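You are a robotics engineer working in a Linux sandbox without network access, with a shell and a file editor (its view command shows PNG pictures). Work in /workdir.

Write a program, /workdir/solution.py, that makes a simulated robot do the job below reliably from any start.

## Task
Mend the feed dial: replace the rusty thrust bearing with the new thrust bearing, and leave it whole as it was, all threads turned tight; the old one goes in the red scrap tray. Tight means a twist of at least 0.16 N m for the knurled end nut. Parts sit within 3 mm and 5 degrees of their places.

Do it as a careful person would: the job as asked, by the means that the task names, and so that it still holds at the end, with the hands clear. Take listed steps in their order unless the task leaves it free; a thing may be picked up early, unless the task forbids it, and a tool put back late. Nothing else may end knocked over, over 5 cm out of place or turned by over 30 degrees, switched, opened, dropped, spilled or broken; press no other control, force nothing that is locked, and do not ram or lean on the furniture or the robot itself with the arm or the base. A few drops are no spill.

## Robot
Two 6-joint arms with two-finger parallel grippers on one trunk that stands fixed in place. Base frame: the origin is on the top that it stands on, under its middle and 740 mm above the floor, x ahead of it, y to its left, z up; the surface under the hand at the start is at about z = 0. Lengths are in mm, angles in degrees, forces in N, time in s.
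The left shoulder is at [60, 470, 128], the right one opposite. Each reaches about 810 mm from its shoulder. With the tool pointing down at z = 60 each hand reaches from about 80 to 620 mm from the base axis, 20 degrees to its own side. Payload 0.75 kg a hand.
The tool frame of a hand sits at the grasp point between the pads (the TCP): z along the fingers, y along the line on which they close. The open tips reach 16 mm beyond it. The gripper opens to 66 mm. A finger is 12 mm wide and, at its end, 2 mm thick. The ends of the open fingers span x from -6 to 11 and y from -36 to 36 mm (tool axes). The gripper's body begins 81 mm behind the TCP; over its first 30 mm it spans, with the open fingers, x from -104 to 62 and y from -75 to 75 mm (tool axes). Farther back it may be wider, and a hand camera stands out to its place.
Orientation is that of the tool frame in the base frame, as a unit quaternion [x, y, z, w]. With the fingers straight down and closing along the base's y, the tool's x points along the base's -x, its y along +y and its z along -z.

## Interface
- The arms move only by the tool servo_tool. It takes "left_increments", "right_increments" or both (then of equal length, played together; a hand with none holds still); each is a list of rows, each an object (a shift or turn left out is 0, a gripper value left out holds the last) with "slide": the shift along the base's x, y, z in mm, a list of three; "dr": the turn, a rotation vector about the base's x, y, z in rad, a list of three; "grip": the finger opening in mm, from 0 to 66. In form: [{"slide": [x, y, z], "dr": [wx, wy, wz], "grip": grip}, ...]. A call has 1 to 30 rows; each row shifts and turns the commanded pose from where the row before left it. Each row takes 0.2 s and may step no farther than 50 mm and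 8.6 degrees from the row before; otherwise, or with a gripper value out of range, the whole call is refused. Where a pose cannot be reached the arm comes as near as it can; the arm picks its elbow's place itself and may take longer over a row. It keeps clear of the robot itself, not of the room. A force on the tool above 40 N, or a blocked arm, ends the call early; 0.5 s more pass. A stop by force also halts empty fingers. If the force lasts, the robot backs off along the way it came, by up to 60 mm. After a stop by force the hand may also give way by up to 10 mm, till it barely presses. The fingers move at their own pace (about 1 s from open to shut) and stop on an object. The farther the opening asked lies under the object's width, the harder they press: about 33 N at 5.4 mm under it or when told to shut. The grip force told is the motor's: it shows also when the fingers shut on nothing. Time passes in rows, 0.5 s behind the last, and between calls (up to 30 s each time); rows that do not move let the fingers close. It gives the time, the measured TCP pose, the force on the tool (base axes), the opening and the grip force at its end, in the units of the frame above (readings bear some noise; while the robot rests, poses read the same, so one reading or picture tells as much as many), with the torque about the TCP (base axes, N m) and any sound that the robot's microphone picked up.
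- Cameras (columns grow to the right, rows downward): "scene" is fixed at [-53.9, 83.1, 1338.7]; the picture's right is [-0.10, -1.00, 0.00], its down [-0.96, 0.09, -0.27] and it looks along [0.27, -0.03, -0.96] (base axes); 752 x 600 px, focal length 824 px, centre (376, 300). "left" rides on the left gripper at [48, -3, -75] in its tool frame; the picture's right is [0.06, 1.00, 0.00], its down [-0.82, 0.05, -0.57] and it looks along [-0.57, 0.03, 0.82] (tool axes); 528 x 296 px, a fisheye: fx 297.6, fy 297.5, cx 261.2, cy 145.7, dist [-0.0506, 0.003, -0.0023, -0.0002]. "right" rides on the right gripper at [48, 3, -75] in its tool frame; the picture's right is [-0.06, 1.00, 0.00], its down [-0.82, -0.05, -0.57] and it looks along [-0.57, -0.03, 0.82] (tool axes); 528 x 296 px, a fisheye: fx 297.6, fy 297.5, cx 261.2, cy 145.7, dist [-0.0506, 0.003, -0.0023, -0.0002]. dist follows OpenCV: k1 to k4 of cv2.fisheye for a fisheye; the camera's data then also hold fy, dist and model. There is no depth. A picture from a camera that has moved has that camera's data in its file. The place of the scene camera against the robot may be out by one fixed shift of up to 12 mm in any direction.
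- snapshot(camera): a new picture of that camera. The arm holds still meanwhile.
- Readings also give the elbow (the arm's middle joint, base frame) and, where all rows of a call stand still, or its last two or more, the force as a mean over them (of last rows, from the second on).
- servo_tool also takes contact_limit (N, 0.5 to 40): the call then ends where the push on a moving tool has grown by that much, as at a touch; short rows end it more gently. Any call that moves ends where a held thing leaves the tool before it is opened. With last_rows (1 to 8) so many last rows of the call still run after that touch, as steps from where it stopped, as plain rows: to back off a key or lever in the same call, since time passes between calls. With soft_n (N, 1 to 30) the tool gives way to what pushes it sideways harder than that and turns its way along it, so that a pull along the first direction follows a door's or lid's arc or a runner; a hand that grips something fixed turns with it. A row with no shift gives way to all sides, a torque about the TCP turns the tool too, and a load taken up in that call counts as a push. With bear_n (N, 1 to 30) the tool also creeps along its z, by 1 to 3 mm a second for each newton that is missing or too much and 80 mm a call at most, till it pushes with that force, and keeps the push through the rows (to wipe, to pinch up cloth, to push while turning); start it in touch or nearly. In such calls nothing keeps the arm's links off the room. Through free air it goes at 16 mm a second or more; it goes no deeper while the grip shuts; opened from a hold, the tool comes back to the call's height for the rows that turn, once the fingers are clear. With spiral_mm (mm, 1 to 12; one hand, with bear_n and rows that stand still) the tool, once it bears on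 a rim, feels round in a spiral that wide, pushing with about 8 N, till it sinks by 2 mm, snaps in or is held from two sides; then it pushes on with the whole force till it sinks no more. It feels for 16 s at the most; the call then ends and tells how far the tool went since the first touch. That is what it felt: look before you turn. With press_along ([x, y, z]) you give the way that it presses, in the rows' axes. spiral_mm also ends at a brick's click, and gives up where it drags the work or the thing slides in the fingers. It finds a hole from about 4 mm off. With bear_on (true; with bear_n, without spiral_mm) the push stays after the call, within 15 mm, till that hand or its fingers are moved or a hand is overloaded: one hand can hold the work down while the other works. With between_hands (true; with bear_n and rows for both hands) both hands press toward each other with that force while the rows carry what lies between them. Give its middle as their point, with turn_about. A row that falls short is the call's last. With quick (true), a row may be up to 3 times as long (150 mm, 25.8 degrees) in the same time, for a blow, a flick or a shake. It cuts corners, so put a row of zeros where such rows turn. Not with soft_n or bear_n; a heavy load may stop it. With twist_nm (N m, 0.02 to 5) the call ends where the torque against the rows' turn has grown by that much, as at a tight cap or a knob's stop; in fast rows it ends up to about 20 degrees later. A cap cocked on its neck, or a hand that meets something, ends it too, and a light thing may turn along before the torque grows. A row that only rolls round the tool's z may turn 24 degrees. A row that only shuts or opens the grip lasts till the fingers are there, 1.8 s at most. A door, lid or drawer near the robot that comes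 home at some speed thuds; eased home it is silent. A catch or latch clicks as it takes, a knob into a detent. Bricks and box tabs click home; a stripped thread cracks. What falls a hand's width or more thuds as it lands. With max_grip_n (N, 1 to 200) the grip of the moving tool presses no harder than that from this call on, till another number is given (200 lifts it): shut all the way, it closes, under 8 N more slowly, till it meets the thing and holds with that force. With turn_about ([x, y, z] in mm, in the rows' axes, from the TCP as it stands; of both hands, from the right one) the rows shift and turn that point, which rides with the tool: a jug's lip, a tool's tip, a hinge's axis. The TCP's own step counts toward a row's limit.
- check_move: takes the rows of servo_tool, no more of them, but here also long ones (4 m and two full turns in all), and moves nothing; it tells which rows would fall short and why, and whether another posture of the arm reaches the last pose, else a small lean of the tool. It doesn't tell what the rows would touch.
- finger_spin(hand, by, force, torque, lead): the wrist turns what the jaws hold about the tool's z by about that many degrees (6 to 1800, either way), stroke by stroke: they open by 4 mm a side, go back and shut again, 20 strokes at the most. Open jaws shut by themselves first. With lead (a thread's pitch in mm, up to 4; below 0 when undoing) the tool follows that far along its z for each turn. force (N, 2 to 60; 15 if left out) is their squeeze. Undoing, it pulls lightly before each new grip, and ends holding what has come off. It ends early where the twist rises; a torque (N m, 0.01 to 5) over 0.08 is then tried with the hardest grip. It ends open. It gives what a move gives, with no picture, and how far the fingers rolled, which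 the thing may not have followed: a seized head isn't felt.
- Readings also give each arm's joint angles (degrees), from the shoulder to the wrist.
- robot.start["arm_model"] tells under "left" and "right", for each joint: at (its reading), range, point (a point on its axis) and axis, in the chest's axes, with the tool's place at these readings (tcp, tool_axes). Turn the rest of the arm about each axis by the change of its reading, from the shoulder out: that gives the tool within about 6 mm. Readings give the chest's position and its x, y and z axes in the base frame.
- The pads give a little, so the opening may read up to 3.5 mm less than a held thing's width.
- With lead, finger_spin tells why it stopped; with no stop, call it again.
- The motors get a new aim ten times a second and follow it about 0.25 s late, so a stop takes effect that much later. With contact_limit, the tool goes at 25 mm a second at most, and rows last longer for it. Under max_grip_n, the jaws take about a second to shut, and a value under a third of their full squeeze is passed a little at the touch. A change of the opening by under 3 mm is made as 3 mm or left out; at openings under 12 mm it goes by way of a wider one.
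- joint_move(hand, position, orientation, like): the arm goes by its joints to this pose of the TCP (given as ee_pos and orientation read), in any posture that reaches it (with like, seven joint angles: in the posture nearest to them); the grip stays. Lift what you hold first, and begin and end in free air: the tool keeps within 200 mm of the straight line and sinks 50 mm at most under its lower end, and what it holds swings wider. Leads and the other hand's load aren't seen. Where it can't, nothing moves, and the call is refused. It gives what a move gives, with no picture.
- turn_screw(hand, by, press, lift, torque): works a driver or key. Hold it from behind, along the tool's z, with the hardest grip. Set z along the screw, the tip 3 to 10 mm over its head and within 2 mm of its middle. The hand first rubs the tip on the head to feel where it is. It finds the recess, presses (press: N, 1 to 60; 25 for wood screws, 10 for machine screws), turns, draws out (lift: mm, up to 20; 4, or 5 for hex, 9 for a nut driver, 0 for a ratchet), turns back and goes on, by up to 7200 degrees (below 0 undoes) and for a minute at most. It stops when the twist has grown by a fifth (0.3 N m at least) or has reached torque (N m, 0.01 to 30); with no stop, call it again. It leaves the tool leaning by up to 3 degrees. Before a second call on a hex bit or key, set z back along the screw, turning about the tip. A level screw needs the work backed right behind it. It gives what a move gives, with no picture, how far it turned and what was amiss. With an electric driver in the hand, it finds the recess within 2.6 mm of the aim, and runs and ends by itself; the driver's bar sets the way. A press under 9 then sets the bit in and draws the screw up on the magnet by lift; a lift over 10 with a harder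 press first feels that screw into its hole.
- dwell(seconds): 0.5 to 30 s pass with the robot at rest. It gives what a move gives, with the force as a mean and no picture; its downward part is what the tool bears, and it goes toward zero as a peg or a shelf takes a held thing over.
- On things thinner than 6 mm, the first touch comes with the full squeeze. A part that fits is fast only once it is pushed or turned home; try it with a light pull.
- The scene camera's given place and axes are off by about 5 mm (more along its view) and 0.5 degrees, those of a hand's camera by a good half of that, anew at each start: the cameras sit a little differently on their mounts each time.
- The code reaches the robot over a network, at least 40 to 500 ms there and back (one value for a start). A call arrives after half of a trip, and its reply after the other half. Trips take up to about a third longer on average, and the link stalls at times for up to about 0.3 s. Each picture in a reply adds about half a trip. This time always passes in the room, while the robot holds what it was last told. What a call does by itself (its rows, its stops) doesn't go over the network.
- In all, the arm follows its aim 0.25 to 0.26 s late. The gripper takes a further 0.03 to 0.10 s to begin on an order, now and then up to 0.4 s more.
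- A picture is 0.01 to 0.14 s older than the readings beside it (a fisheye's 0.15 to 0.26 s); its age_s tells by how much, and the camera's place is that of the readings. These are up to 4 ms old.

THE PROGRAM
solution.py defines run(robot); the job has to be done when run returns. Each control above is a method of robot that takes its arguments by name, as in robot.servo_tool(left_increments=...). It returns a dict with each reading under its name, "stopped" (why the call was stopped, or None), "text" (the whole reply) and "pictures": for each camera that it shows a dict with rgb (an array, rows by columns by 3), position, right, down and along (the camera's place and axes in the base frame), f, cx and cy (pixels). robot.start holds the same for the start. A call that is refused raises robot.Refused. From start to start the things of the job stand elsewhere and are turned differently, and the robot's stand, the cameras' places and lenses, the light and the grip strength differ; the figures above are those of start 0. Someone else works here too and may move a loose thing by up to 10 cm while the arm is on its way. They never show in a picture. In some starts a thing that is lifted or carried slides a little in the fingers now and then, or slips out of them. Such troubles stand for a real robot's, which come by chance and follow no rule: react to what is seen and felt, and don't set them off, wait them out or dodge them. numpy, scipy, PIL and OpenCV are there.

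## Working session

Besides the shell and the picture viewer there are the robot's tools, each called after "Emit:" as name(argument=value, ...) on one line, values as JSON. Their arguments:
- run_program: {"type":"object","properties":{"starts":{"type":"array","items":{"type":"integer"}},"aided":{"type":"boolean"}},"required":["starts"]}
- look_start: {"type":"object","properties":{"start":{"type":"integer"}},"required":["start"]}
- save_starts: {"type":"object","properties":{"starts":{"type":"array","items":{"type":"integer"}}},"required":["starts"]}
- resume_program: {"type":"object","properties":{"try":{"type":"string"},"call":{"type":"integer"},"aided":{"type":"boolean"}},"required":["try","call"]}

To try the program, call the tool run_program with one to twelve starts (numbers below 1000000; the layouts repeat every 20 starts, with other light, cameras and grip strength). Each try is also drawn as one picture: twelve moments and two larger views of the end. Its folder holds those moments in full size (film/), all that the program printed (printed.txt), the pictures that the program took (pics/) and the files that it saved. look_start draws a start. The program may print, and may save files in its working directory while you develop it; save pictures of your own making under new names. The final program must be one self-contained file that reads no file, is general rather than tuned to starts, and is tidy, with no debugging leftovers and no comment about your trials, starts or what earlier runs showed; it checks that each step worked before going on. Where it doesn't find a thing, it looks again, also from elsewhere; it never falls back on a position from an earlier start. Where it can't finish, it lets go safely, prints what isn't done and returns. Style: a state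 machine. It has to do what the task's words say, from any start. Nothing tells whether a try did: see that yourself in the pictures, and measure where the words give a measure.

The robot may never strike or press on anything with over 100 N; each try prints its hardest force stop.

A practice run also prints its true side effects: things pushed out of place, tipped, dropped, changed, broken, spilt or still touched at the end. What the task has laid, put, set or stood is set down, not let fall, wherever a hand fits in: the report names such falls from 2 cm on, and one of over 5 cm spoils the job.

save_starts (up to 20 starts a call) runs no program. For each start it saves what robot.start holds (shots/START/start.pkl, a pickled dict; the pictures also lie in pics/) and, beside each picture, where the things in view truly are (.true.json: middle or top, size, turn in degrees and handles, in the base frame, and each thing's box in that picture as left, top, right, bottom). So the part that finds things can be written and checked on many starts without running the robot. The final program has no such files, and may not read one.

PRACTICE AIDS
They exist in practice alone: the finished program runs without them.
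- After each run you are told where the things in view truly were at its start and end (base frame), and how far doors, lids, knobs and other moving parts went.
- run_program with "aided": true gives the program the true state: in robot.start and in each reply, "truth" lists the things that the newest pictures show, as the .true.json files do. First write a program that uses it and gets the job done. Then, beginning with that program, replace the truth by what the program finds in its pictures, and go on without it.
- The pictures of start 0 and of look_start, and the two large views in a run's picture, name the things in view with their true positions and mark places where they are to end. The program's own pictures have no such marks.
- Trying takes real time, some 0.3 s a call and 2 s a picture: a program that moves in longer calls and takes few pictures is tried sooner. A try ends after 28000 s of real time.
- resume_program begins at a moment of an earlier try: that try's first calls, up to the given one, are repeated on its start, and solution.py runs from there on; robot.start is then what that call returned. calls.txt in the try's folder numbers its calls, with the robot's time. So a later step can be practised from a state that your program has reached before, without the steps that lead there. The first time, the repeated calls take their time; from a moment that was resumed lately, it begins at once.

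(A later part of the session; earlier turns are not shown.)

```bash
cd /workdir; ls; ls src dev runs; cat src/00_head.py src/10_math.py src/20_picture.py
```

```text
dev
pics
runs
shots
solution.py
src
start0
dev:
__pycache__
an1.py
ba.py
ba2.py
cal.pkl
cal1.py
cal2.py
dial0.py
f1.py
f2.py
fing.py
fr1.py
fr2.py
g.pkl
g2.pkl
geo0.py
kin.py
kit.py
lib.py
mont.py
plot.py
t1.py
t2.py
t3.py
vote.py
xp.py
zoom.py

runs:
002_start4
003_start0
004_start2
004_start4
004_start5
005_start2
005_start4
006_start0
006_start18
007_start4
008_start4
009_start4
010_start4
011_start0
011_start1
011_start10
011_start13
011_start15
011_start17
011_start3
011_start5
011_start8
011_start9
012_start1

src:
00_head.py
10_math.py
20_picture.py
30_shapes.py
50_chain.py
55_belief.py
60_arm.py
"""Replaces the thrust bearing of the feed dial.

The dial is taken apart from the top (nut, crank, lock ring, drum, bearing), the rusty
bearing goes into the scrap tray, and the stack is built up again on the new one. The
hands' true poses come from fitting known shapes to the pictures of their cameras.
"""
from collections import Counter, namedtuple
from enum import Enum, auto

import cv2
import numpy as np
from numpy.linalg import norm
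from scipy.spatial.transform import Rotation

# ---------------------------------------------------------------------------
# Frames (4 x 4 matrices, mm)
# ---------------------------------------------------------------------------
EX, EY, EZ = np.eye(3)


def frame(place=(0, 0, 0), axes=None):
    pose = np.eye(4)
    pose[:3, 3] = place
    if axes is not None:
        pose[:3, :3] = axes
    return pose


def rotation(vector):
    return cv2.Rodrigues(np.asarray(vector, float))[0]


def turn_of(axes):
    """The rotation vector of a rotation matrix."""
    return Rotation.from_matrix(axes[:3, :3]).as_rotvec()


def upright(place, yaw=0.0):
    return frame(place, rotation(EZ * np.radians(yaw)))


def inverse(pose):
    return frame(-pose[:3, :3].T @ pose[:3, 3], pose[:3, :3].T)


def carry(pose, points):
    return np.asarray(points, float) @ pose[:3, :3].T + pose[:3, 3]


def nudged(pose, twist):
    """The pose shifted, and turned about its own origin, in the outer frame's axes."""
    return frame(pose[:3, 3] + twist[:3], rotation(twist[3:]) @ pose[:3, :3])


def shifted(pose, shift):
    return frame(pose[:3, 3] + shift, pose[:3, :3])


def gap(goal, pose):
    """The twist that nudges pose onto goal."""
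    return np.r_[goal[:3, 3] - pose[:3, 3], turn_of(goal[:3, :3] @ pose[:3, :3].T)]


def yaw_of(pose):
    return np.degrees(np.arctan2(pose[1, 0], pose[0, 0]))


def lean_of(pose):
    return np.degrees(np.arccos(min(1.0, abs(pose[2, 2]))))


def wrap(angle, period=360.0):
    return (angle + period / 2) % period - period / 2


def unit(vectors):
    return vectors / np.maximum(norm(vectors, axis=-1, keepdims=True), 1e-9)


def spread(shift, tilt, yaw=None):
    """Covariance of a twist from deviations in mm and degrees."""
    turns = np.radians([tilt, tilt, tilt if yaw is None else yaw])
    return np.diag(np.r_[np.ones(3) * shift, turns] ** 2)


def lever(arm):
    """Maps a twist about one point to the same motion about the point `arm` away."""
    matrix = np.eye(6)
    matrix[:3, 3:] = np.cross(np.eye(3), arm).T
    return matrix


# ---------------------------------------------------------------------------
# Pictures, and fitting the outline of a known shape to their edges
# ---------------------------------------------------------------------------
class Picture:
    """One camera picture. `pose` is the best knowledge of where the camera was."""

    def __init__(self, data):
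        self.rgb = data["rgb"].astype(np.float32)
        self.size = np.array(self.rgb.shape[1::-1])
        self.focal = np.array([data["f"], data.get("fy", data["f"])])
        self.centre = np.array([data["cx"], data["cy"]])
        self.dist = data["dist"] if data.get("model") == "fisheye" else None
        axes = np.array([data["right"], data["down"], data["along"]]).T
        self.told = frame(data["position"], Rotation.from_matrix(axes).as_matrix())
        self.pose = self.told
        self.slopes = None
        self.hidden = np.zeros(self.rgb.shape[:2], np.uint8)
        self.smooth = cv2.GaussianBlur(self.rgb, (0, 0), 0.7)

    def _bend(self, angle):
        return angle * np.polyval([*self.dist[::-1], 1], angle ** 2)

    def lens(self, points):
        """Pixels of points given in the camera's frame."""
        side, depth = points[..., :2], points[..., 2:]
        if self.dist is None:
            return self.centre + self.focal * side / np.maximum(depth, 1.0)
        angle = np.arctan2(norm(side, axis=-1, keepdims=True), depth)
        return self.centre + self.focal * unit(side) * self._bend(np.minimum(angle, 1.45))

    def project(self, points):
        return self.lens(carry(inverse(self.pose), points))

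    def rays(self, pixels):
        """Directions of pixels in the base frame."""
        side = (np.asarray(pixels, float) - self.centre) / self.focal
        bent = norm(side, axis=-1, keepdims=True)
        angle = np.arctan(bent) if self.dist is None else bent
        for _ in range(0 if self.dist is None else 8):
            angle = angle + bent - self._bend(angle)
        rays = np.concatenate([unit(side) * np.sin(angle), np.cos(angle)], -1)
        return rays @ self.pose[:3, :3].T

    def on_level(self, pixels, height):
        rays, eye = self.rays(pixels), self.pose[:3, 3]
        return eye + rays * (height - eye[2]) / np.minimum(rays[..., 2:], -1e-3)

    def shows(self, pixels, margin=2):
        inside = np.all((pixels >= margin) & (pixels <= self.size - 1 - margin), axis=-1)
        cells = np.clip(np.rint(pixels), 0, self.size - 1).astype(int)
        return inside & (self.hidden[cells[..., 1], cells[..., 0]] == 0)

    def sample(self, pixels, image=None):
        image = self.smooth if image is None else image
        flat = np.asarray(pixels, np.float32).reshape(-1, 2)
        count = len(flat)
        grid = np.resize(flat, (count // 1024 + 1, 1024, 2))
        values = cv2.remap(image, grid, None, cv2.INTER_LINEAR, borderMode=cv2.BORDER_REPLICATE)
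        return values.reshape(-1, *image.shape[2:])[:count].reshape(pixels.shape[:-1] + image.shape[2:])

    def hide(self, corners):
        """Blank out a convex body, with a small margin."""
        points = corners[:, None, None] + np.linspace(0, 1, 6)[:, None] * (corners[:, None] - corners[:, None, None])
        hull = cv2.convexHull(np.rint(self.project(points.reshape(-1, 3))).astype(np.int32))
        cv2.fillConvexPoly(self.hidden, hull, 1)
        cv2.polylines(self.hidden, [hull], True, 1, 4)

    def top_view(self, places, height):
        """The picture as it lies on a level plane, and where it shows that plane."""
        pixels = self.project(np.dstack([places, np.full(places.shape[:2], height)]))
        return self.sample(pixels), self.shows(pixels)


def grain(image, shown, blur):
    """Direction of the edges as a doubled angle, of length near 1 on clear ones."""
    along_u = cv2.Sobel(image, cv2.CV_32F, 1, 0, scale=1 / 8)
    along_v = cv2.Sobel(image, cv2.CV_32F, 0, 1, scale=1 / 8)
    uu, vv, uv = ((a * b).sum(2) for a, b in ((along_u, along_u), (along_v, along_v), (along_u, along_v)))
    field = np.dstack([uu - vv, 2 * uv]) / (uu + vv + 30.0)[..., None]
    return cv2.GaussianBlur(field * shown[..., None], (0, 0), blur)


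def doubled(normals):
    return np.c_[normals[:, 0] ** 2 - normals[:, 1] ** 2, 2 * normals[:, 0] * normals[:, 1]]


class Shape:
    """Edges and solids of a rigid thing in its own frame.

    rings (x, y, z, radius) are level circles; walls (x, y, radius, foot, top) are
    upright cylinders that show an outline; lines (from, to, facing) are straight
    edges, seen only from the side they face, or from all sides if that is zero;
    solids (x, y, radius, foot, top) are cylinders that hide what lies behind them.
    """

    def __init__(self, rings=(), walls=(), lines=(), solids=()):
        self.rings, self.walls, self.lines, self.solids = map(list, (rings, walls, lines, solids))

    def __add__(self, other):
        return Shape(self.rings + other.rings, self.walls + other.walls,
                     self.lines + other.lines, self.solids + other.solids)

    def raised(self, height):
        def lift(cylinders):
            return [(x, y, r, foot + height, top + height) for x, y, r, foot, top in cylinders]
        return Shape([(x, y, z + height, r) for x, y, z, r in self.rings], lift(self.walls),
                     [np.add(line, np.outer((1, 1, 0), EZ * height)) for line in self.lines],
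                     lift(self.solids))

    def edges(self, eye, pitch):
        """Points along all edges as seen from eye, with their directions."""
        points, tangents = [np.zeros((0, 3))], [np.zeros((0, 3))]
        lines = [(start, end) for start, end, facing in self.lines if np.dot(eye - start, facing) >= 0]
        for x, y, z, radius in self.rings:
            angles = np.linspace(0, 2 * np.pi, max(12, int(2 * np.pi * radius / pitch)), endpoint=False)
            outward = np.c_[np.cos(angles), np.sin(angles), 0 * angles]
            points.append((x, y, z) + radius * outward)
            tangents.append(np.cross(EZ, outward))
        for x, y, radius, foot, top in self.walls:
            distance = np.hypot(eye[0] - x, eye[1] - y)
            for side in (-1, 1) if distance > 1.15 * radius else ():
                angle = np.arctan2(eye[1] - y, eye[0] - x) + side * np.arccos(radius / distance)
                rim = (x + radius * np.cos(angle), y + radius * np.sin(angle))
                lines.append(((*rim, foot), (*rim, top)))
        for start, end in np.reshape(lines, (-1, 2, 3)):
            count = max(2, int(norm(end - start) / pitch))
            points.append(start + np.outer((np.arange(count) + 0.5) / count, end - start))
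            tangents.append(np.tile(unit(end - start), (count, 1)))
        return np.vstack(points), np.vstack(tangents)

    def hides(self, points, eye, margin=-0.3):
        hidden = np.zeros(len(points), bool)
        ray = eye - points
        rise = np.where(abs(ray[:, 2]) < 1e-6, 1e-6, ray[:, 2])
        for x, y, radius, foot, top in self.solids:
            ends = (np.array([[foot - margin], [top + margin]]) - points[:, 2]) / rise
            first, last = np.maximum(ends.min(0), 0), np.minimum(ends.max(0), 1)
            offset = points[:, :2] - (x, y)
            nearest = -(offset * ray[:, :2]).sum(1) / np.maximum((ray[:, :2] ** 2).sum(1), 1e-9)
            passing = offset + np.clip(nearest, first, last)[:, None] * ray[:, :2]
            hidden |= (first < last) & (norm(passing, axis=1) < radius + margin)
        return hidden


def outline(picture, shape, pose, screens=(), step=2.5):
    """The visible edge points of a shape: in its frame, as pixels, and their normals."""
    eye = carry(inverse(pose), picture.pose[:3, 3])
    points, tangents = shape.edges(eye, step * max(norm(eye) - 40, 80) / picture.focal[0])
    seen = ~shape.hides(points, eye)
    for screen, screen_pose in screens:
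        into = inverse(screen_pose)
        seen &= ~screen.hides(carry(into @ pose, points), carry(into, picture.pose[:3, 3]), 1.0)
    pixels = picture.project(carry(pose, points))
    along = unit(picture.project(carry(pose, points + 0.1 * tangents)) - pixels)
    seen &= picture.shows(pixels)
    return points[seen], pixels[seen], (along[:, ::-1] * (1, -1))[seen]


def nearest_edges(picture, pixels, normals, reach):
    """For each pixel, the offset of the best edge along its normal, and its contrast."""
    steps = np.arange(-reach - 1.0, reach + 1.01, 0.5)
    across = pixels[:, None] + steps[:, None] * normals[:, None]
    along = (normals[:, ::-1] * (1, -1))[:, None]
    profile = sum(picture.sample(across + k * along) for k in (-1, 0, 1)) / 3
    slope = norm(profile[:, 2:] - profile[:, :-2], axis=2)
    before, here, after = slope[:, :-2], slope[:, 1:-1], slope[:, 2:]
    merit = np.sqrt(here) * np.exp(-0.5 * (steps[2:-2] / (0.75 * reach)) ** 2)
    merit *= (here >= before) & (here > after)
    rows, best = np.arange(len(pixels)), merit.argmax(1)
    before, here, after = before[rows, best], here[rows, best], after[rows, best]
    fraction = 0.5 * (before - after) / np.minimum(before - 2 * here + after, -1e-6)
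    return steps[2:-2][best] + 0.5 * np.clip(fraction, -1, 1), here * (merit[rows, best] > 0)


Fit = namedtuple("Fit", "pose information share count")


def fit_shape(picture, shape, guess, doubt, screens=(), reaches=(5, 3.5, 2.5, 1.5, 1.5), start=None):
    """Move a shape from a guess of covariance `doubt` onto the picture's edges."""
    pose = guess if start is None else start
    prior = np.linalg.inv(doubt)
    probes = np.diag([0.01] * 3 + [1e-4] * 3)
    for reach in reaches:
        points, pixels, normals = outline(picture, shape, pose, screens)
        if len(points) < 8:
            return Fit(guess, np.zeros((6, 6)), 0.0, 0)
        offsets, contrast = nearest_edges(picture, pixels, normals, reach)
        targets = pixels + offsets[:, None] * normals
        trust = contrast ** 2 / (contrast ** 2 + 25.0) * (contrast > 2.5)
        slopes = np.stack([((picture.project(carry(nudged(pose, probe), points)) - pixels)
                            * normals).sum(1) / probe.sum() for probe in probes], 1)
        for scale in (0.6 * reach, 0.4 * reach, 0.3 * reach):
            misses = ((targets - picture.project(carry(pose, points))) * normals).sum(1)
            weights = trust / (1 + (misses / scale) ** 2) ** 2 / max(scale, 1.0) ** 2
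            information = slopes.T @ (weights[:, None] * slopes)
            pull = slopes.T @ (weights * misses) + prior @ gap(guess, pose)
            pose = nudged(pose, np.linalg.solve(information + prior, pull))
    return Fit(pose, information, float(np.mean(trust * (abs(misses) < 0.9))), len(points))


def match_map(field, pixels, normals, shifts):
    """How well an outline agrees with the picture's grain under each of some shifts."""
    cells = np.rint(pixels + shifts[:, None]).astype(int)
    inside = np.all((cells >= 0) & (cells < field.shape[1::-1]), axis=2)
    cells[~inside] = 0
    return ((field[cells[..., 1], cells[..., 0]] * doubled(normals)).sum(2) * inside).mean(1)


def square_grid(half, step):
    ticks = np.arange(-(half // step), half // step + 1) * step
    return np.stack(np.meshgrid(ticks, ticks), -1)


def best_apart(scores, places, count, apart):
    """Indices of the highest scores whose places lie at least `apart` from each other."""
    scores, chosen = np.array(scores, float), []
    while len(chosen) < count and np.isfinite(scores).any():
        chosen.append(int(scores.argmax()))
        scores[norm(places - places[chosen[-1]], axis=1) < apart] = -np.inf
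    return chosen




def seek_shape(picture, shape, guess, doubt, screens=(), tries=4):
    """Like fit_shape, but first looks for the outline all over the range of the doubt."""
    points, pixels, normals = outline(picture, shape, guess, screens)
    if len(points) < 8:
        return Fit(guess, np.zeros((6, 6)), 0.0, 0)
    middle, eye = carry(guess, points.mean(0)), picture.pose[:3, 3]
    arm = lever(middle - guess[:3, 3])[:3]
    sway = np.sqrt(np.linalg.eigvalsh(arm @ doubt @ arm.T)[-1]) * picture.focal[0] / norm(middle - eye)
    shifts = square_grid(np.clip(2.5 * sway, 4, 60), 2).reshape(-1, 2)
    scores = match_map(grain(picture.smooth, picture.hidden == 0, 2), pixels, normals, shifts)
    fits = []
    for index in best_apart(scores, shifts, tries, 4):
        here, there = picture.rays(picture.project(middle) + np.outer((0, 1), shifts[index]))
        pull = doubt @ arm.T
        gain = pull @ np.linalg.inv(arm @ pull + 1e4 * np.outer(here, here) + 1e-3 * np.eye(3))
        start = nudged(guess, gain @ ((there - here) * norm(middle - eye)))
        fits.append(fit_shape(picture, shape, guess, doubt, screens, (4, 3, 2, 1.5, 1.5), start))
        if sway > 8:
            fits.append(fit_shape(picture, shape, guess, doubt, screens, (8, 6, 4, 3, 2, 1.5, 1.5), start))
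    return max(fits, key=lambda fit: fit.share)


def likely_poses(picture, shape, middle, half, yaws=(0,), floor=0.0, count=5):
    """Upright poses within a square at which a shape's level edges agree best with the picture."""
    cell = 1.5
    places = middle[:2] + square_grid(half, cell)
    points, tangents = shape.edges(EZ * 1e4, cell)
    level = (abs(tangents[:, 2]) < 0.1) & ~shape.hides(points, EZ * 1e4)
    points, normals = points[level], np.cross(tangents[level], EZ)
    span = int(norm(points[:, :2], axis=1).max() / cell) + 1
    scores = np.zeros((len(yaws), *places.shape[:2]), np.float32)
    heights = np.rint(points[:, 2] / 2) * 2
    for height in np.unique(heights):
        field = cv2.split(grain(*picture.top_view(places, floor + height), 0.8))
        for score, yaw in zip(scores, yaws):
            turn = upright((0, 0, 0), yaw)
            cells = np.rint(carry(turn, points[heights == height]) / cell).astype(int) + span
            for layer, weights in zip(field, doubled(carry(turn, normals[heights == height])).T):
                kernel = np.zeros((2 * span + 1, 2 * span + 1), np.float32)
                np.add.at(kernel, (cells[:, 1], cells[:, 0]), weights)
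                score += cv2.filter2D(layer, -1, kernel, borderType=cv2.BORDER_CONSTANT)
    places, best_yaws = places.reshape(-1, 2), scores.argmax(0).ravel()
    return [upright((*places[index], floor), yaws[best_yaws[index]])
            for index in best_apart(scores.max(0).ravel(), places, count, 12)]
```

```bash
cd /workdir; cat src/30_shapes.py src/50_chain.py src/55_belief.py
```

```text
# ---------------------------------------------------------------------------
# Shapes: the gripper's fingers, the dial and its parts
# ---------------------------------------------------------------------------
CORNERS = np.array([(1, 1), (1, -1), (-1, -1), (-1, 1)])
HEXAGON = np.c_[np.cos(np.arange(6) * np.pi / 3), np.sin(np.arange(6) * np.pi / 3)]


def finger_edges(width):
    """The three straight edges that each finger shows its camera, in the tool frame."""
    edges = np.array([[(6.8, 0.0, 15.9), (-0.8, 0.0, 15.9)],
                      [(-2.4, 0.15, 14.1), (-13.2, 3.1, -16.4)],
                      [(8.45, 3.25, 13.8), (11.9, 10.05, -2.9)]]) + (0, width / 2, 0)
    return Shape(lines=[(*edge, np.zeros(3)) for edge in (*edges, *(edges * (1, -1, 1)))])


def finger_hulls(width):
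    hull = np.array([(8, 0, 16), (-1.8, 0, 16), (8, 2.4, 16), (-14.5, 3.4, -20), (12.4, 11, -5),
                     (-25.5, 5, -55), (17.5, 25, -30), (20.5, 70, -50), (-25.5, 70, -62)]) + (0, width / 2, 0)
    return hull, hull * (1, -1, 1)


def polygon(corners, height, facing=0):
    """A level, convex outline; its sides show from without (1), within (-1) or anywhere (0)."""
    corners = np.c_[corners, np.full(len(corners), height)]
    lines = []
    for start, end in zip(corners, np.roll(corners, 1, axis=0)):
        outward = np.cross(end - start, EZ)
        lines.append((start, end, facing * outward * np.sign(outward @ (start - corners.mean(0)))))
    return lines


def disc(radius, height):
    return Shape(rings=[(0, 0, 0, radius), (0, 0, height, radius), (0, 0, height, 6.25)],
                 walls=[(0, 0, radius, 1, height - 1)], solids=[(0, 0, radius - 0.4, 0, height - 0.3)])


def bolt(place):
    return polygon(place + 7.5 * HEXAGON, 18.2, -1) + polygon(place + 6.7 * HEXAGON, 12, 1)


BASE = Shape(
    lines=(polygon(CORNERS * (44.2, 60), 12.3, -1) + polygon(CORNERS * (43.9, 58.3), 10.8, 1)
           + polygon(CORNERS * (44.6, 58.9), 0, 1) + [line for at in CORNERS * (32, 47) for line in bolt(at)]),
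    walls=[(0, 0, 22.6, 22, 54), (0, 0, 29.7, 63, 69), (0, 0, 5.5, 72, 131), (0, 0, 3.8, 136, 146)],
    rings=[(0, 0, 70, 29.8), (0, 0, 148, 3.1)],
    solids=[(0, 0, 21.5, 12, 62), (0, 0, 29.3, 62, 70), (0, 0, 5.2, 70, 133), (0, 0, 3.4, 133, 147.7)])
BEARING = disc(16.95, 12)
DRUM = disc(27.75, 22)
RING = disc(18.6, 12)
CRANK = Shape(
    rings=[(0, 0, 18.9, 14.5), (0, 0, 18.9, 6.25), (0, 0, 0, 14.9), (0, 35, 18.4, 8), (0, -50, 54, 4)],
    walls=[(0, 0, 14.8, 1, 18), (0, 35, 11.9, 7, 14), (0, -50, 7.1, 38, 48), (0, -50, 9, 5, 12)],
    solids=[(0, 0, 14.3, 0, 18.6), (0, 35, 11.7, 4, 15), (0, 35, 8.5, 15, 18.2), (0, -50, 8.7, 3, 15),
            (0, -50, 5.5, 15, 32), (0, -50, 6.8, 32, 52)] + [(0, y, 5.5, 4, 15) for y in range(-42, 25, 6)])
NUT = Shape(rings=[(0, 0, 18, 13.4), (0, 0, 18, 4.45), (0, 0, 5, 13.6)], walls=[(0, 0, 13.7, 6, 17)],
            solids=[(0, 0, 9, 0, 5), (0, 0, 13.2, 5, 17.7)])
# ---------------------------------------------------------------------------
# The arms: kinematics, and where a hand truly is
# ---------------------------------------------------------------------------
DOWN = np.diag([-1.0, 1.0, -1.0])
JOINTS = [0, 1, 3, 4, 5, 6]


def hand_pose(place, yaw, lean=(0, 0, 0)):
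    """Fingers down, the camera looking toward `yaw`, then leant by a rotation vector."""
    return frame(place, rotation(lean) @ rotation(EZ * np.radians(yaw)) @ DOWN)


def yaw_and_lean(pose):
    axis = np.cross(-EZ, pose[:3, 2])
    lean = unit(axis) * np.arctan2(norm(axis), -pose[2, 2])
    return yaw_of(rotation(-lean) @ pose[:3, :3] @ DOWN), lean


class Chain:
    """The six joints of one arm."""

    def __init__(self, model, chest):
        self.rest = np.radians(model["at"])[JOINTS]
        self.limits = np.radians(model["range"])[JOINTS]
        self.points = carry(chest, model["point"])[JOINTS]
        self.axes = unit(np.array(model["axis"])[JOINTS] @ chest[:3, :3].T)
        self.tool = chest @ frame(model["tcp"], Rotation.from_matrix(np.transpose(model["tool_axes"])).as_matrix())
        self.shoulder = self.points[1]
        self.length = norm(self.points[2] - self.points[1]) + norm(self.points[4] - self.points[2])
        self.hand_length = norm(self.tool[:3, 3] - self.points[4])

    def forward(self, angles):
        """The tool's pose, and each joint's point and axis."""
        link, points, axes = np.eye(4), [], []
        for point, axis, turn in zip(self.points, self.axes, angles - self.rest):
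            points.append(carry(link, point))
            axes.append(link[:3, :3] @ axis)
            link = link @ frame(point, rotation(axis * turn)) @ frame(-point)
        return link @ self.tool, np.array(points), np.array(axes)

    def jacobian(self, angles):
        tool, points, axes = self.forward(angles)
        return np.vstack([np.cross(axes, tool[:3, 3] - points).T, axes.T])

    def weight_torques(self, angles):
        """The torque (N m) that the arm's own weight puts on each joint, roughly."""
        tool, points, axes = self.forward(angles)
        masses = [(1, (points[1] + points[2]) / 2), (2, (points[2] + points[4]) / 2),
                  (5, points[4] + 60 * tool[:3, 2] - 15 * tool[:3, 0])]
        return 0.01 * sum((np.cross(axes, place - points) @ -EZ) * (np.arange(6) <= last) for last, place in masses)

    def heading(self, place):
        return np.degrees(np.arctan2(place[1] - self.shoulder[1], place[0] - self.shoulder[0]))

    def unwound(self, yaw, place):
        """The same yaw as the wrist meets it, within half a turn of the arm's heading."""
        return self.heading(place) + wrap(yaw - self.heading(place))

    def slack(self, pose):
        """How many mm the arm is short of being stretched."""
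        return self.length - norm(pose[:3, 3] - self.hand_length * pose[:3, 2] - self.shoulder)

    def solve(self, pose, angles=None):
        """Joint angles for a pose, elbow up; as near as possible where it is out of reach."""
        if angles is None:
            heading = np.radians(self.heading(pose[:3, 3]))
            roll = np.radians(wrap(yaw_and_lean(pose)[0] - np.degrees(heading)))
            sense = np.sign(self.axes[0, 2])
            angles = np.array([sense * heading, 0.4, 1.2, 0.0, 1.6, -sense * roll])
        scale = np.array([1, 1, 1, 300, 300, 300])
        for _ in range(25):
            miss = scale * gap(pose, self.forward(angles)[0])
            if norm(miss) < 0.01:
                break
            slopes = scale[:, None] * self.jacobian(angles)
            step = np.linalg.solve(slopes.T @ slopes + 30 * np.eye(6), slopes.T @ miss)
            angles = angles + step / max(1.0, 2.5 * abs(step).max())
            angles[2] = max(angles[2], 0.03)
        return angles

    def reaches(self, pose, spare=8.0):
        if self.slack(pose) < spare:
            return False
        angles = self.solve(pose)
        margins = np.minimum(angles - self.limits[:, 0], self.limits[:, 1] - angles)
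        return bool(np.all(margins > np.radians([5, 0.25 * spare, 0, 5, 0.25 * spare, 8])))




Sight = namedtuple("Sight", "pose share count picture slopes doubt weight information")


class Belief:
    """One Kalman filter for where the hands, the scene camera and the dial truly are.

    An arm's state: six joint offsets, the give of each joint under weight, a shift of
    its foot, and a small twist of the fingers against the wrist.
    """

    SPANS = {"left": slice(0, 21), "right": slice(21, 42), "scene": slice(42, 48), "dial": slice(48, 51)}

    def __init__(self):
        arm = np.r_[np.radians([1, 1.2, 1.5, 3, 3, 3, 0, 0.15, 0.2, 0.5, 0.5, 0]), 5, 5, 4,
                    0.5, 0.4, 0.5, np.radians([0.25, 0.25, 0.25])]
        drift = np.r_[np.radians([0.02, 0.02, 0.02, 0.05, 0.05, 0.05]), np.zeros(6), 0.2, 0.2, 0.2, np.zeros(6)]
        self.state = np.zeros(51)
        self.doubt = np.diag(np.r_[arm, arm, 8, 8, 10, np.radians([0.5, 0.5, 0.5]), 20, 20, np.radians(10)] ** 2)
        self.drift = np.diag(np.r_[drift, drift, np.zeros(9)] ** 2)

    def __getitem__(self, name):
        return self.state[self.SPANS[name]]

    def placed(self, name, slopes):
        """Slopes against one span of the state, as slopes against all of it."""
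        full = np.zeros((6, len(self.state)))
        full[:, self.SPANS[name]] = slopes
        return full

    @property
    def dial(self):
        x, y, yaw = self["dial"]
        return upright((x, y, 0), np.degrees(yaw))

    def sight(self, picture, shape, guess, own, screens=(), on_dial=False):
        """Fit a shape near a guess; `own` is the doubt of the thing's pose itself."""
        carried = lever(guess[:3, 3] - picture.pose[:3, 3])
        slopes = -carried @ picture.slopes + on_dial * self.placed("dial", np.eye(6)[:, [0, 1, 5]])
        doubt = slopes @ self.doubt @ slopes.T + own + carried @ spread(0.3, 0.12) @ carried.T
        fit = seek_shape(picture, shape, guess, doubt, screens)
        weight = np.linalg.solve(doubt, gap(fit.pose, guess))
        return Sight(nudged(guess, own @ weight), fit.share, fit.count, picture, slopes, doubt, weight, fit.information)

    def learn(self, sight):
        """Take in what a sight tells, and correct its picture's pose."""
        cross = self.doubt @ sight.slopes.T
        change = cross @ sight.weight
        noise = np.linalg.inv(0.5 * sight.information + 1e-6 * np.eye(6))
        self.state = self.state + change
        self.doubt = self.doubt - cross @ np.linalg.solve(sight.doubt + noise, cross.T) + self.drift
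        sight.picture.pose = nudged(sight.picture.pose, sight.picture.slopes @ change)

    def scene_picture(self, data):
        picture = Picture(data)
        picture.pose, picture.slopes = nudged(picture.told, self["scene"]), self.placed("scene", np.eye(6))
        return picture
```

```bash
cd /workdir; cat src/60_arm.py dev/lib.py dev/kit.py dev/f1.py dev/f2.py; cat solution.py
```

```text
class Slipped(Exception):
    """What a hand carried has left its fingers."""


class Arm:
    """One arm with its hand and camera. All poses given to it and by it are true poses."""

    CRUISE = 205.0
    FRICTION = np.radians([0.06, 0.65, 0.25, 0.1, 0.15, 0.08])

    def __init__(self, robot, side, belief):
        self.robot, self.side, self.belief = robot, side, belief
        start = robot.start
        chest = frame(start["chest position"], Rotation.from_matrix(np.transpose(start["chest axes"])).as_matrix())
        self.chain = Chain(start["arm_model"][side], chest)
        self.sense = np.zeros(6)
        self.aim = None
        self.load = None
        self.calibrated = False
        self.take(start)
        picture = Picture(start["pictures"][side])
        self.told_mount = self.mount = inverse(self.read) @ picture.told
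        self.find_mount(picture)

    # -- where the hand is --------------------------------------------------
    def take(self, reply):
        side = self.side
        self.read = frame(reply[f"{side}_ee_pos"], Rotation.from_quat(reply[f"{side}_orientation"]).as_matrix())
        self.angles = self.chain.solve(self.read, np.radians(reply[f"{side}_joint angles"])[JOINTS])
        self.width = reply[f"{side}_width"]
        self.push = reply[f"{side}_force"][2]
        self.twist = -reply[f"{side}_wrist_torque"][2]

    def bend(self, angles):
        errors = self.belief[self.side]
        return errors[:6] + errors[6:12] * self.chain.weight_torques(angles)

    @property
    def pose(self):
        errors = self.belief[self.side]
        wrist = self.chain.forward(self.angles + self.bend(self.angles))[0]
        return shifted(wrist, errors[12:15]) @ nudged(np.eye(4), errors[15:])

    @property
    def yaw(self):
        return yaw_and_lean(self.pose)[0]

    def wrist_for(self, pose):
        errors = self.belief[self.side]
        return shifted(pose @ inverse(nudged(np.eye(4), errors[15:])), -errors[12:15])

    def reaches(self, pose, spare=6.0):
        return self.chain.reaches(self.wrist_for(pose), spare)

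    def drawn_in(self, pose):
        """The pose, drawn toward the shoulder as far as it takes to reach it."""
        inward = unit((self.chain.shoulder - pose[:3, 3]) * (1, 1, 0))
        for _ in range(200):
            if self.chain.slack(self.wrist_for(pose)) >= 10:
                break
            pose = shifted(pose, 2 * inward)
        return pose

    # -- the camera ---------------------------------------------------------
    def find_mount(self, picture):
        """Find how the camera sits on the hand from where it sees the open fingers."""
        picture.pose = self.told_mount
        fit = seek_shape(picture, finger_edges(self.width), frame((1.5, 0, 0)), spread(2.2, 0.25))
        self.mount_share = fit.share
        self.mount = inverse(fit.pose) @ self.told_mount

    def snapshot(self):
        return Picture(self.robot.snapshot(camera=self.side)["pictures"][self.side])

    def look(self):
        picture = self.snapshot()
        self.angles = self.chain.solve(picture.told @ inverse(self.told_mount), self.angles)
        tool, jacobian = self.pose, self.chain.jacobian(self.angles + self.bend(self.angles))
        slopes = np.hstack([jacobian, jacobian * self.chain.weight_torques(self.angles),
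                            np.eye(6)[:, :3], np.kron(np.eye(2), tool[:3, :3])])
        picture.pose = tool @ self.mount
        picture.slopes = self.belief.placed(self.side, lever(picture.pose[:3, 3] - tool[:3, 3]) @ slopes)
        for hull in finger_hulls(self.width):
            picture.hide(carry(tool, hull))
        return picture

    # -- moving -------------------------------------------------------------
    def play(self, rows, **settings):
        """Run rows; False if the robot ended them early."""
        for first in range(0, len(rows), 30):
            batch = rows[first:first + 30]
            reply = self.robot.servo_tool(**{f"{self.side}_increments": batch}, **settings)
            self.take(reply)
            early = bool(reply["stopped"]) or "out of reach" in reply["text"]
            if early:
                self.sense, self.aim = np.zeros(6), None
            elif self.aim is not None:
                for row in batch:
                    self.aim = rotation(row.get("dr", np.zeros(3))) @ self.aim
            if self.load and not self.load.fills(self.width):
                raise Slipped
            if early:
                return False
        return True

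    def path(self, goals, step):
        """Joint readings along straight lines through the goals."""
        path, pose = [self.angles], self.pose
        for goal in goals:
            ends = []
            for end in (pose, goal):
                yaw, lean = yaw_and_lean(end)
                ends.append(np.r_[end[:3, 3], self.chain.unwound(yaw, end[:3, 3]), lean])
            way = ends[1] - ends[0]
            count = int(np.ceil(max(1, norm(way[:3]) / step, (abs(way[3]) + np.degrees(norm(way[4:]))) / 7.5)))
            for at in np.linspace(*ends, count + 1)[1:]:
                angles = self.chain.solve(self.wrist_for(hand_pose(at[:3], at[3], at[4:])), path[-1])
                path.append(angles - self.bend(angles - self.bend(angles)))
            pose = goal

    def rows(self, path):
        """Rows along a path; where a joint turns back, they first take up its friction."""
        rows, lead, pose = [], np.zeros(6), self.chain.forward(path[0])[0]
        for before, after in zip(path, path[1:]):
            sense = np.where(abs(after - before) > np.radians(0.06), np.sign(after - before), self.sense)
            lead, self.sense = lead + (sense - self.sense) * self.FRICTION, sense
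            twist = gap(self.chain.forward(after + lead)[0], pose)
            count = int(np.ceil(max(1, norm(twist[:3]) / 48, np.degrees(norm(twist[3:])) / 8.4)))
            rows += [{"slide": (twist[:3] / count).tolist(), "dr": (twist[3:] / count).tolist()}] * count
            pose = nudged(pose, twist)
        return rows

    def move(self, *goals, step=30, **settings):
        return self.play(self.rows(self.path(goals, step)), **settings)

    def over(self, pose, height=CRUISE):
        return self.drawn_in(shifted(pose, EZ * max(0, height - pose[2, 3])))

    def travel(self, goal):
        """Go to a pose by way of a height that clears the dial."""
        return self.move(self.over(self.pose), self.over(goal)) and self.move(goal, step=20)

    def settle(self, goal, within=0.6, tries=6):
        """Correct what the soft joints fall short by."""
        for _ in range(tries):
            miss = gap(goal, self.pose)
            if max(norm(miss[:2]), abs(miss[2]) / 2, 0.7 * np.degrees(norm(miss[3:]))) < within:
                return True
            self.move(nudged(self.pose, 0.4 * miss), nudged(self.pose, 0.8 * miss))
        return False

    def creep(self, goal, stride, play=0.0):
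        """Go straight up or down in short calls; False where something bars the way.

        Sideways errors within `play` are left alone, so as not to fight a guide.
        """
        way = np.sign(goal[2, 3] - self.pose[2, 3])
        for _ in range(40):
            miss = gap(goal, self.pose)
            if way * miss[2] < 1.0:
                return True
            miss[:2] *= max(0.0, 1 - play / max(norm(miss[:2]), 1e-6))
            miss[2] = np.clip(miss[2], -stride, stride)
            miss[3:] *= 0.5
            if not self.move(nudged(self.pose, miss), step=4) or not -19 < self.push < 13:
                break
        return False

    def relax(self, push=0.0):
        """Ease off till the hand presses down with about this force."""
        self.play([{"slide": [0, 0, float(np.clip(0.22 * (self.push - push), -12, 12))]}])
        self.sense[1:3] = 0

    def grip(self, width):
        self.play([{"grip": float(np.clip(width, 0, 66))}])

    def roll(self, degrees, step, sink=0.0, **settings):
        """Turn the last joint alone, clockwise as seen from above."""
        if self.aim is None:
            self.take(self.robot.joint_move(hand=self.side, position=self.read[:3, 3].tolist(),
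                                            orientation=Rotation.from_matrix(self.read[:3, :3]).as_quat().tolist()))
            self.aim = self.read[:3, 2]
        count = int(np.ceil(abs(degrees) / step))
        self.sense[5] = 0
        row = {"dr": (self.aim * np.radians(degrees / count)).tolist(), "slide": (self.aim * sink / count).tolist()}
        return self.play([row] * count, **settings)
import glob,pickle,sys,os,json
for f in sorted(glob.glob('/workdir/src/*.py')): exec(compile(open(f).read(),f,'exec'))
np.set_printoptions(precision=2,suppress=True,linewidth=170)
def draw(pic,items,scale=2,crop=None,text=''):
    im=cv2.resize(np.clip(pic.rgb,0,255).astype(np.uint8),None,fx=scale,fy=scale,interpolation=cv2.INTER_CUBIC)
    for px,col in items:
        for u,v in px: cv2.circle(im,(int(((u+.5)*scale-.5)*16),int(((v+.5)*scale-.5)*16)),10,col,-1,cv2.LINE_AA,4)
    if crop is not None:
        im=cv2.getRectSubPix(im,(int(crop[2]*scale),int(crop[3]*scale)),(float(crop[0]*scale),float(crop[1]*scale)))
    cv2.putText(im,text,(3,12),0,.45,(255,255,0))
    return im
def sheet(ims,cols,out='/workdir/pics/a.png'):
    ims=list(ims)
    while len(ims)%cols: ims.append(0*ims[0])
    cv2.imwrite(out,np.vstack([np.hstack(ims[i:i+cols]) for i in range(0,len(ims),cols)])[...,::-1])
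def readpose(r,h): return frame(r[h+'_ee_pos'],Rotation.from_quat(r[h+'_orientation']).as_matrix())
import sys; sys.path.insert(0,'/workdir/dev')
from lib import *
D=lambda g:np.r_[g[:3],np.degrees(g[3:])]
class Rec:
    """robot proxy that logs every call"""
    def __init__(s,robot): s.r=robot; s.start=robot.start; s.Refused=robot.Refused; s.log=[]
    def __getattr__(s,n):
        f=getattr(s.r,n)
        def g(**k):
            r=f(**k); s.log.append((n,k,r)); return r
        return g
def notes(r): return [t for t in r['text'].split('\n') if not t.startswith(('left_','right_','chest','clock')) and 'allow a turn' not in t]
def show(a,tag,goal=None):
    r=a.reply;h=a.side
    print(f"#{len(a.robot.log)}",tag,'t',r['clock'],'at',a.pose[:3,3],'' if goal is None else D(gap(a.pose,goal)),'F',r[h+'_force'],'T',r[h+'_wrist_torque'],'w',r[h+'_width'],r[h+'_finger_force'],r['stopped'] or '',notes(r) or '')
def sight(a,p,shape,dial,screens=(),learn=True):
    tool=a.pose; Lv=lever(dial[:3,3]-tool[:3,3]); Dd=Lv@(a.errors.pose_doubt(a.angles)+spread(.8,.3))@Lv.T
    f=seek_shape(p,shape,dial,Dd,screens); true=dial@inverse(f.pose)@tool
    print('  sight share %.2f n %d'%(f.share,f.count),D(gap(true,tool)))
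    if f.share>.45:
        if learn: a.errors.learn(a.angles,true,Lv.T@f.information@Lv)
        p.pose=true@a.mount
    return f
def truth(r,name): return [t for t in r['truth'] if name in t['name'] and 'centre' in t][0]
def view(dial,d,yaw,z,tilt=0):
    u=rotation(EZ*np.radians(yaw))@EX
    return hand_pose(dial[:3,3]-u*d+[0,0,z],yaw,np.radians(tilt)*np.cross(u,EZ))
def keep(name,*objs):
    st=[{k:v for k,v in o.__dict__.items() if k!='robot'} for o in objs]
    pickle.dump(st,open(name+'.pkl','wb'))
def revive(robot,path):
    out=[]
    for d in pickle.load(open(path,'rb')):
        a=Arm.__new__(Arm); a.__dict__.update(d); a.robot=robot
        if a.side+'_ee_pos' in robot.start: a.take(robot.start)
        out.append(a)
    return out
def parts(r,*names): return [(t['name'][:9],t['centre'],t['yaw'],t['tilt']) for t in r.get('truth',[]) if 'centre' in t and any(n in t['name'] for n in names)]
import sys; sys.path.insert(0,'/workdir/dev')
from kit import *
import time
whole=BASE+BEARING.raised(70)+DRUM.raised(82)+RING.raised(104)+CRANK.raised(116)+NUT.raised(135)
own=lambda s,y:np.diag(np.r_[s,s,.01,1e-4,1e-4,np.radians(y)]**2)
for s in (0,1,3,5,8,9,10,13,15,17):
    o=pickle.load(open(f'runs/011_start{s}/log.pkl','rb')); r=o['views'][0][2]; B=Belief(); p=B.scene_picture(r['pictures']['scene'])
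    d=np.array(truth(r,'end nut')['centre'])*[1,1,0]; t=time.time()
    C=likely_poses(p,whole,np.array([320,0]),330,range(0,360,10)); t1=time.time()-t; S=[]
    for c in C:
        S.append([B.sight(p,whole,c@upright((0,0,0),y),own(4,6)) for y in (0,180)])
    print(s,'%.1f %.1f'%(t1,time.time()-t),[(round(float(norm(c[:3,3]-d))),round(yaw_of(c)),[round(x.share,2) for x in ss]) for c,ss in zip(C,S)])
    b=np.array(truth(r,'new thr')['centre'])*[1,1,0]; t=time.time()
    C=likely_poses(p,BEARING,np.array([320,0]),330); S=[B.sight(p,BEARING,c,own(3,1)) for c in C]
    print('     %.1f'%(time.time()-t),[(round(float(norm(c[:3,3]-b))),round(x.share,2)) for c,x in zip(C,S)])
import sys; sys.path.insert(0,'/workdir/dev')
from kit import *
def tint(rgb):
    l=np.log(rgb+12); return np.stack([l[...,0]-l[...,1],l[...,2]-l[...,1]],-1)
ims=[]
for s in (0,3,10,13,17):
    o=pickle.load(open(f'runs/011_start{s}/log.pkl','rb'))
    for tag,cam,r,_ in o['views']:
        if tag=='park' or cam=='left' and s!=0 and False: continue
        p=Picture(r['pictures'][cam]); G=np.array([320,0])+square_grid(330,3); im,sh=p.top_view(G,0)
        t=tint(im); core=sh&(G[...,0]>100)&(G[...,0]<430)&(abs(G[...,1])<300)&(im.mean(2)>50); ref=np.median(t[core],0); d=norm(t-ref,axis=2)
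        b=np.array(truth(o['views'][0][2],'new thr')['centre'])
        print(s,cam,'ref',ref,'lum',np.median(im[core],0),'pct',np.percentile(d[core],[25,50,65]))
        if cam!='left':
            v=np.clip(im,0,255).astype(np.uint8)*sh[...,None]; m=v.copy(); m[(d<.09)&sh]=(0,255,0); m[(d<.06)&sh]=(0,160,0); m[(t[...,0]-ref[0]>.85)&(abs(t[...,1])<.3)&sh]=(255,0,255); ims+=[v,m]
sheet(ims,4)
import sys; sys.path.insert(0,'/workdir/dev')
from kit import *
def run(robot):
    robot=Rec(robot); B=Belief(); a=Arm(robot,'right',B); a.aim=-EZ
    def test(tag):
        for d in (150,-150):
            q=a.angles; a.roll(d,24); print(tag,d,np.degrees(a.angles-q))
    def st(tag,p0): print(tag,D(gap(a.pose,p0)),a.push,robot.log[-1][2]['stopped'],notes(robot.log[-1][2]))
    a.move(hand_pose((230,-250,200),120)); test('tracked')
    for k in range(2):
        p0=a.pose; want=a.read.copy(); t=robot.log[-1][2]['clock']; a.take(robot.joint_move(hand='right',position=want[:3,3].tolist(),orientation=Rotation.from_matrix(want[:3,:3]).as_quat().tolist())); st('joint_move',p0); print(robot.log[-1][2]['clock']-t,np.degrees(np.cross(a.aim,want[:3,2])))
        a.aim=want[:3,2]; test('after joint_move'); a.move(hand_pose((230,-250,180),120))
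    a.grip(0); a.move(hand_pose((230,-250,45),120)); aim=a.aim
    g=hand_pose((230,-250,0),120); a.move(g,step=4,contact_limit=8); st('contact',g); stop=a.read[:3,2]; a.play([{}]*3); st('rest',g)
    a.play([dict(slide=[0,0,20])]*3); st('up 60',g); print('differ',np.degrees(np.cross(aim,stop)))
    a.aim=aim; test('old aim'); a.aim=stop; test('aim at stop')
```

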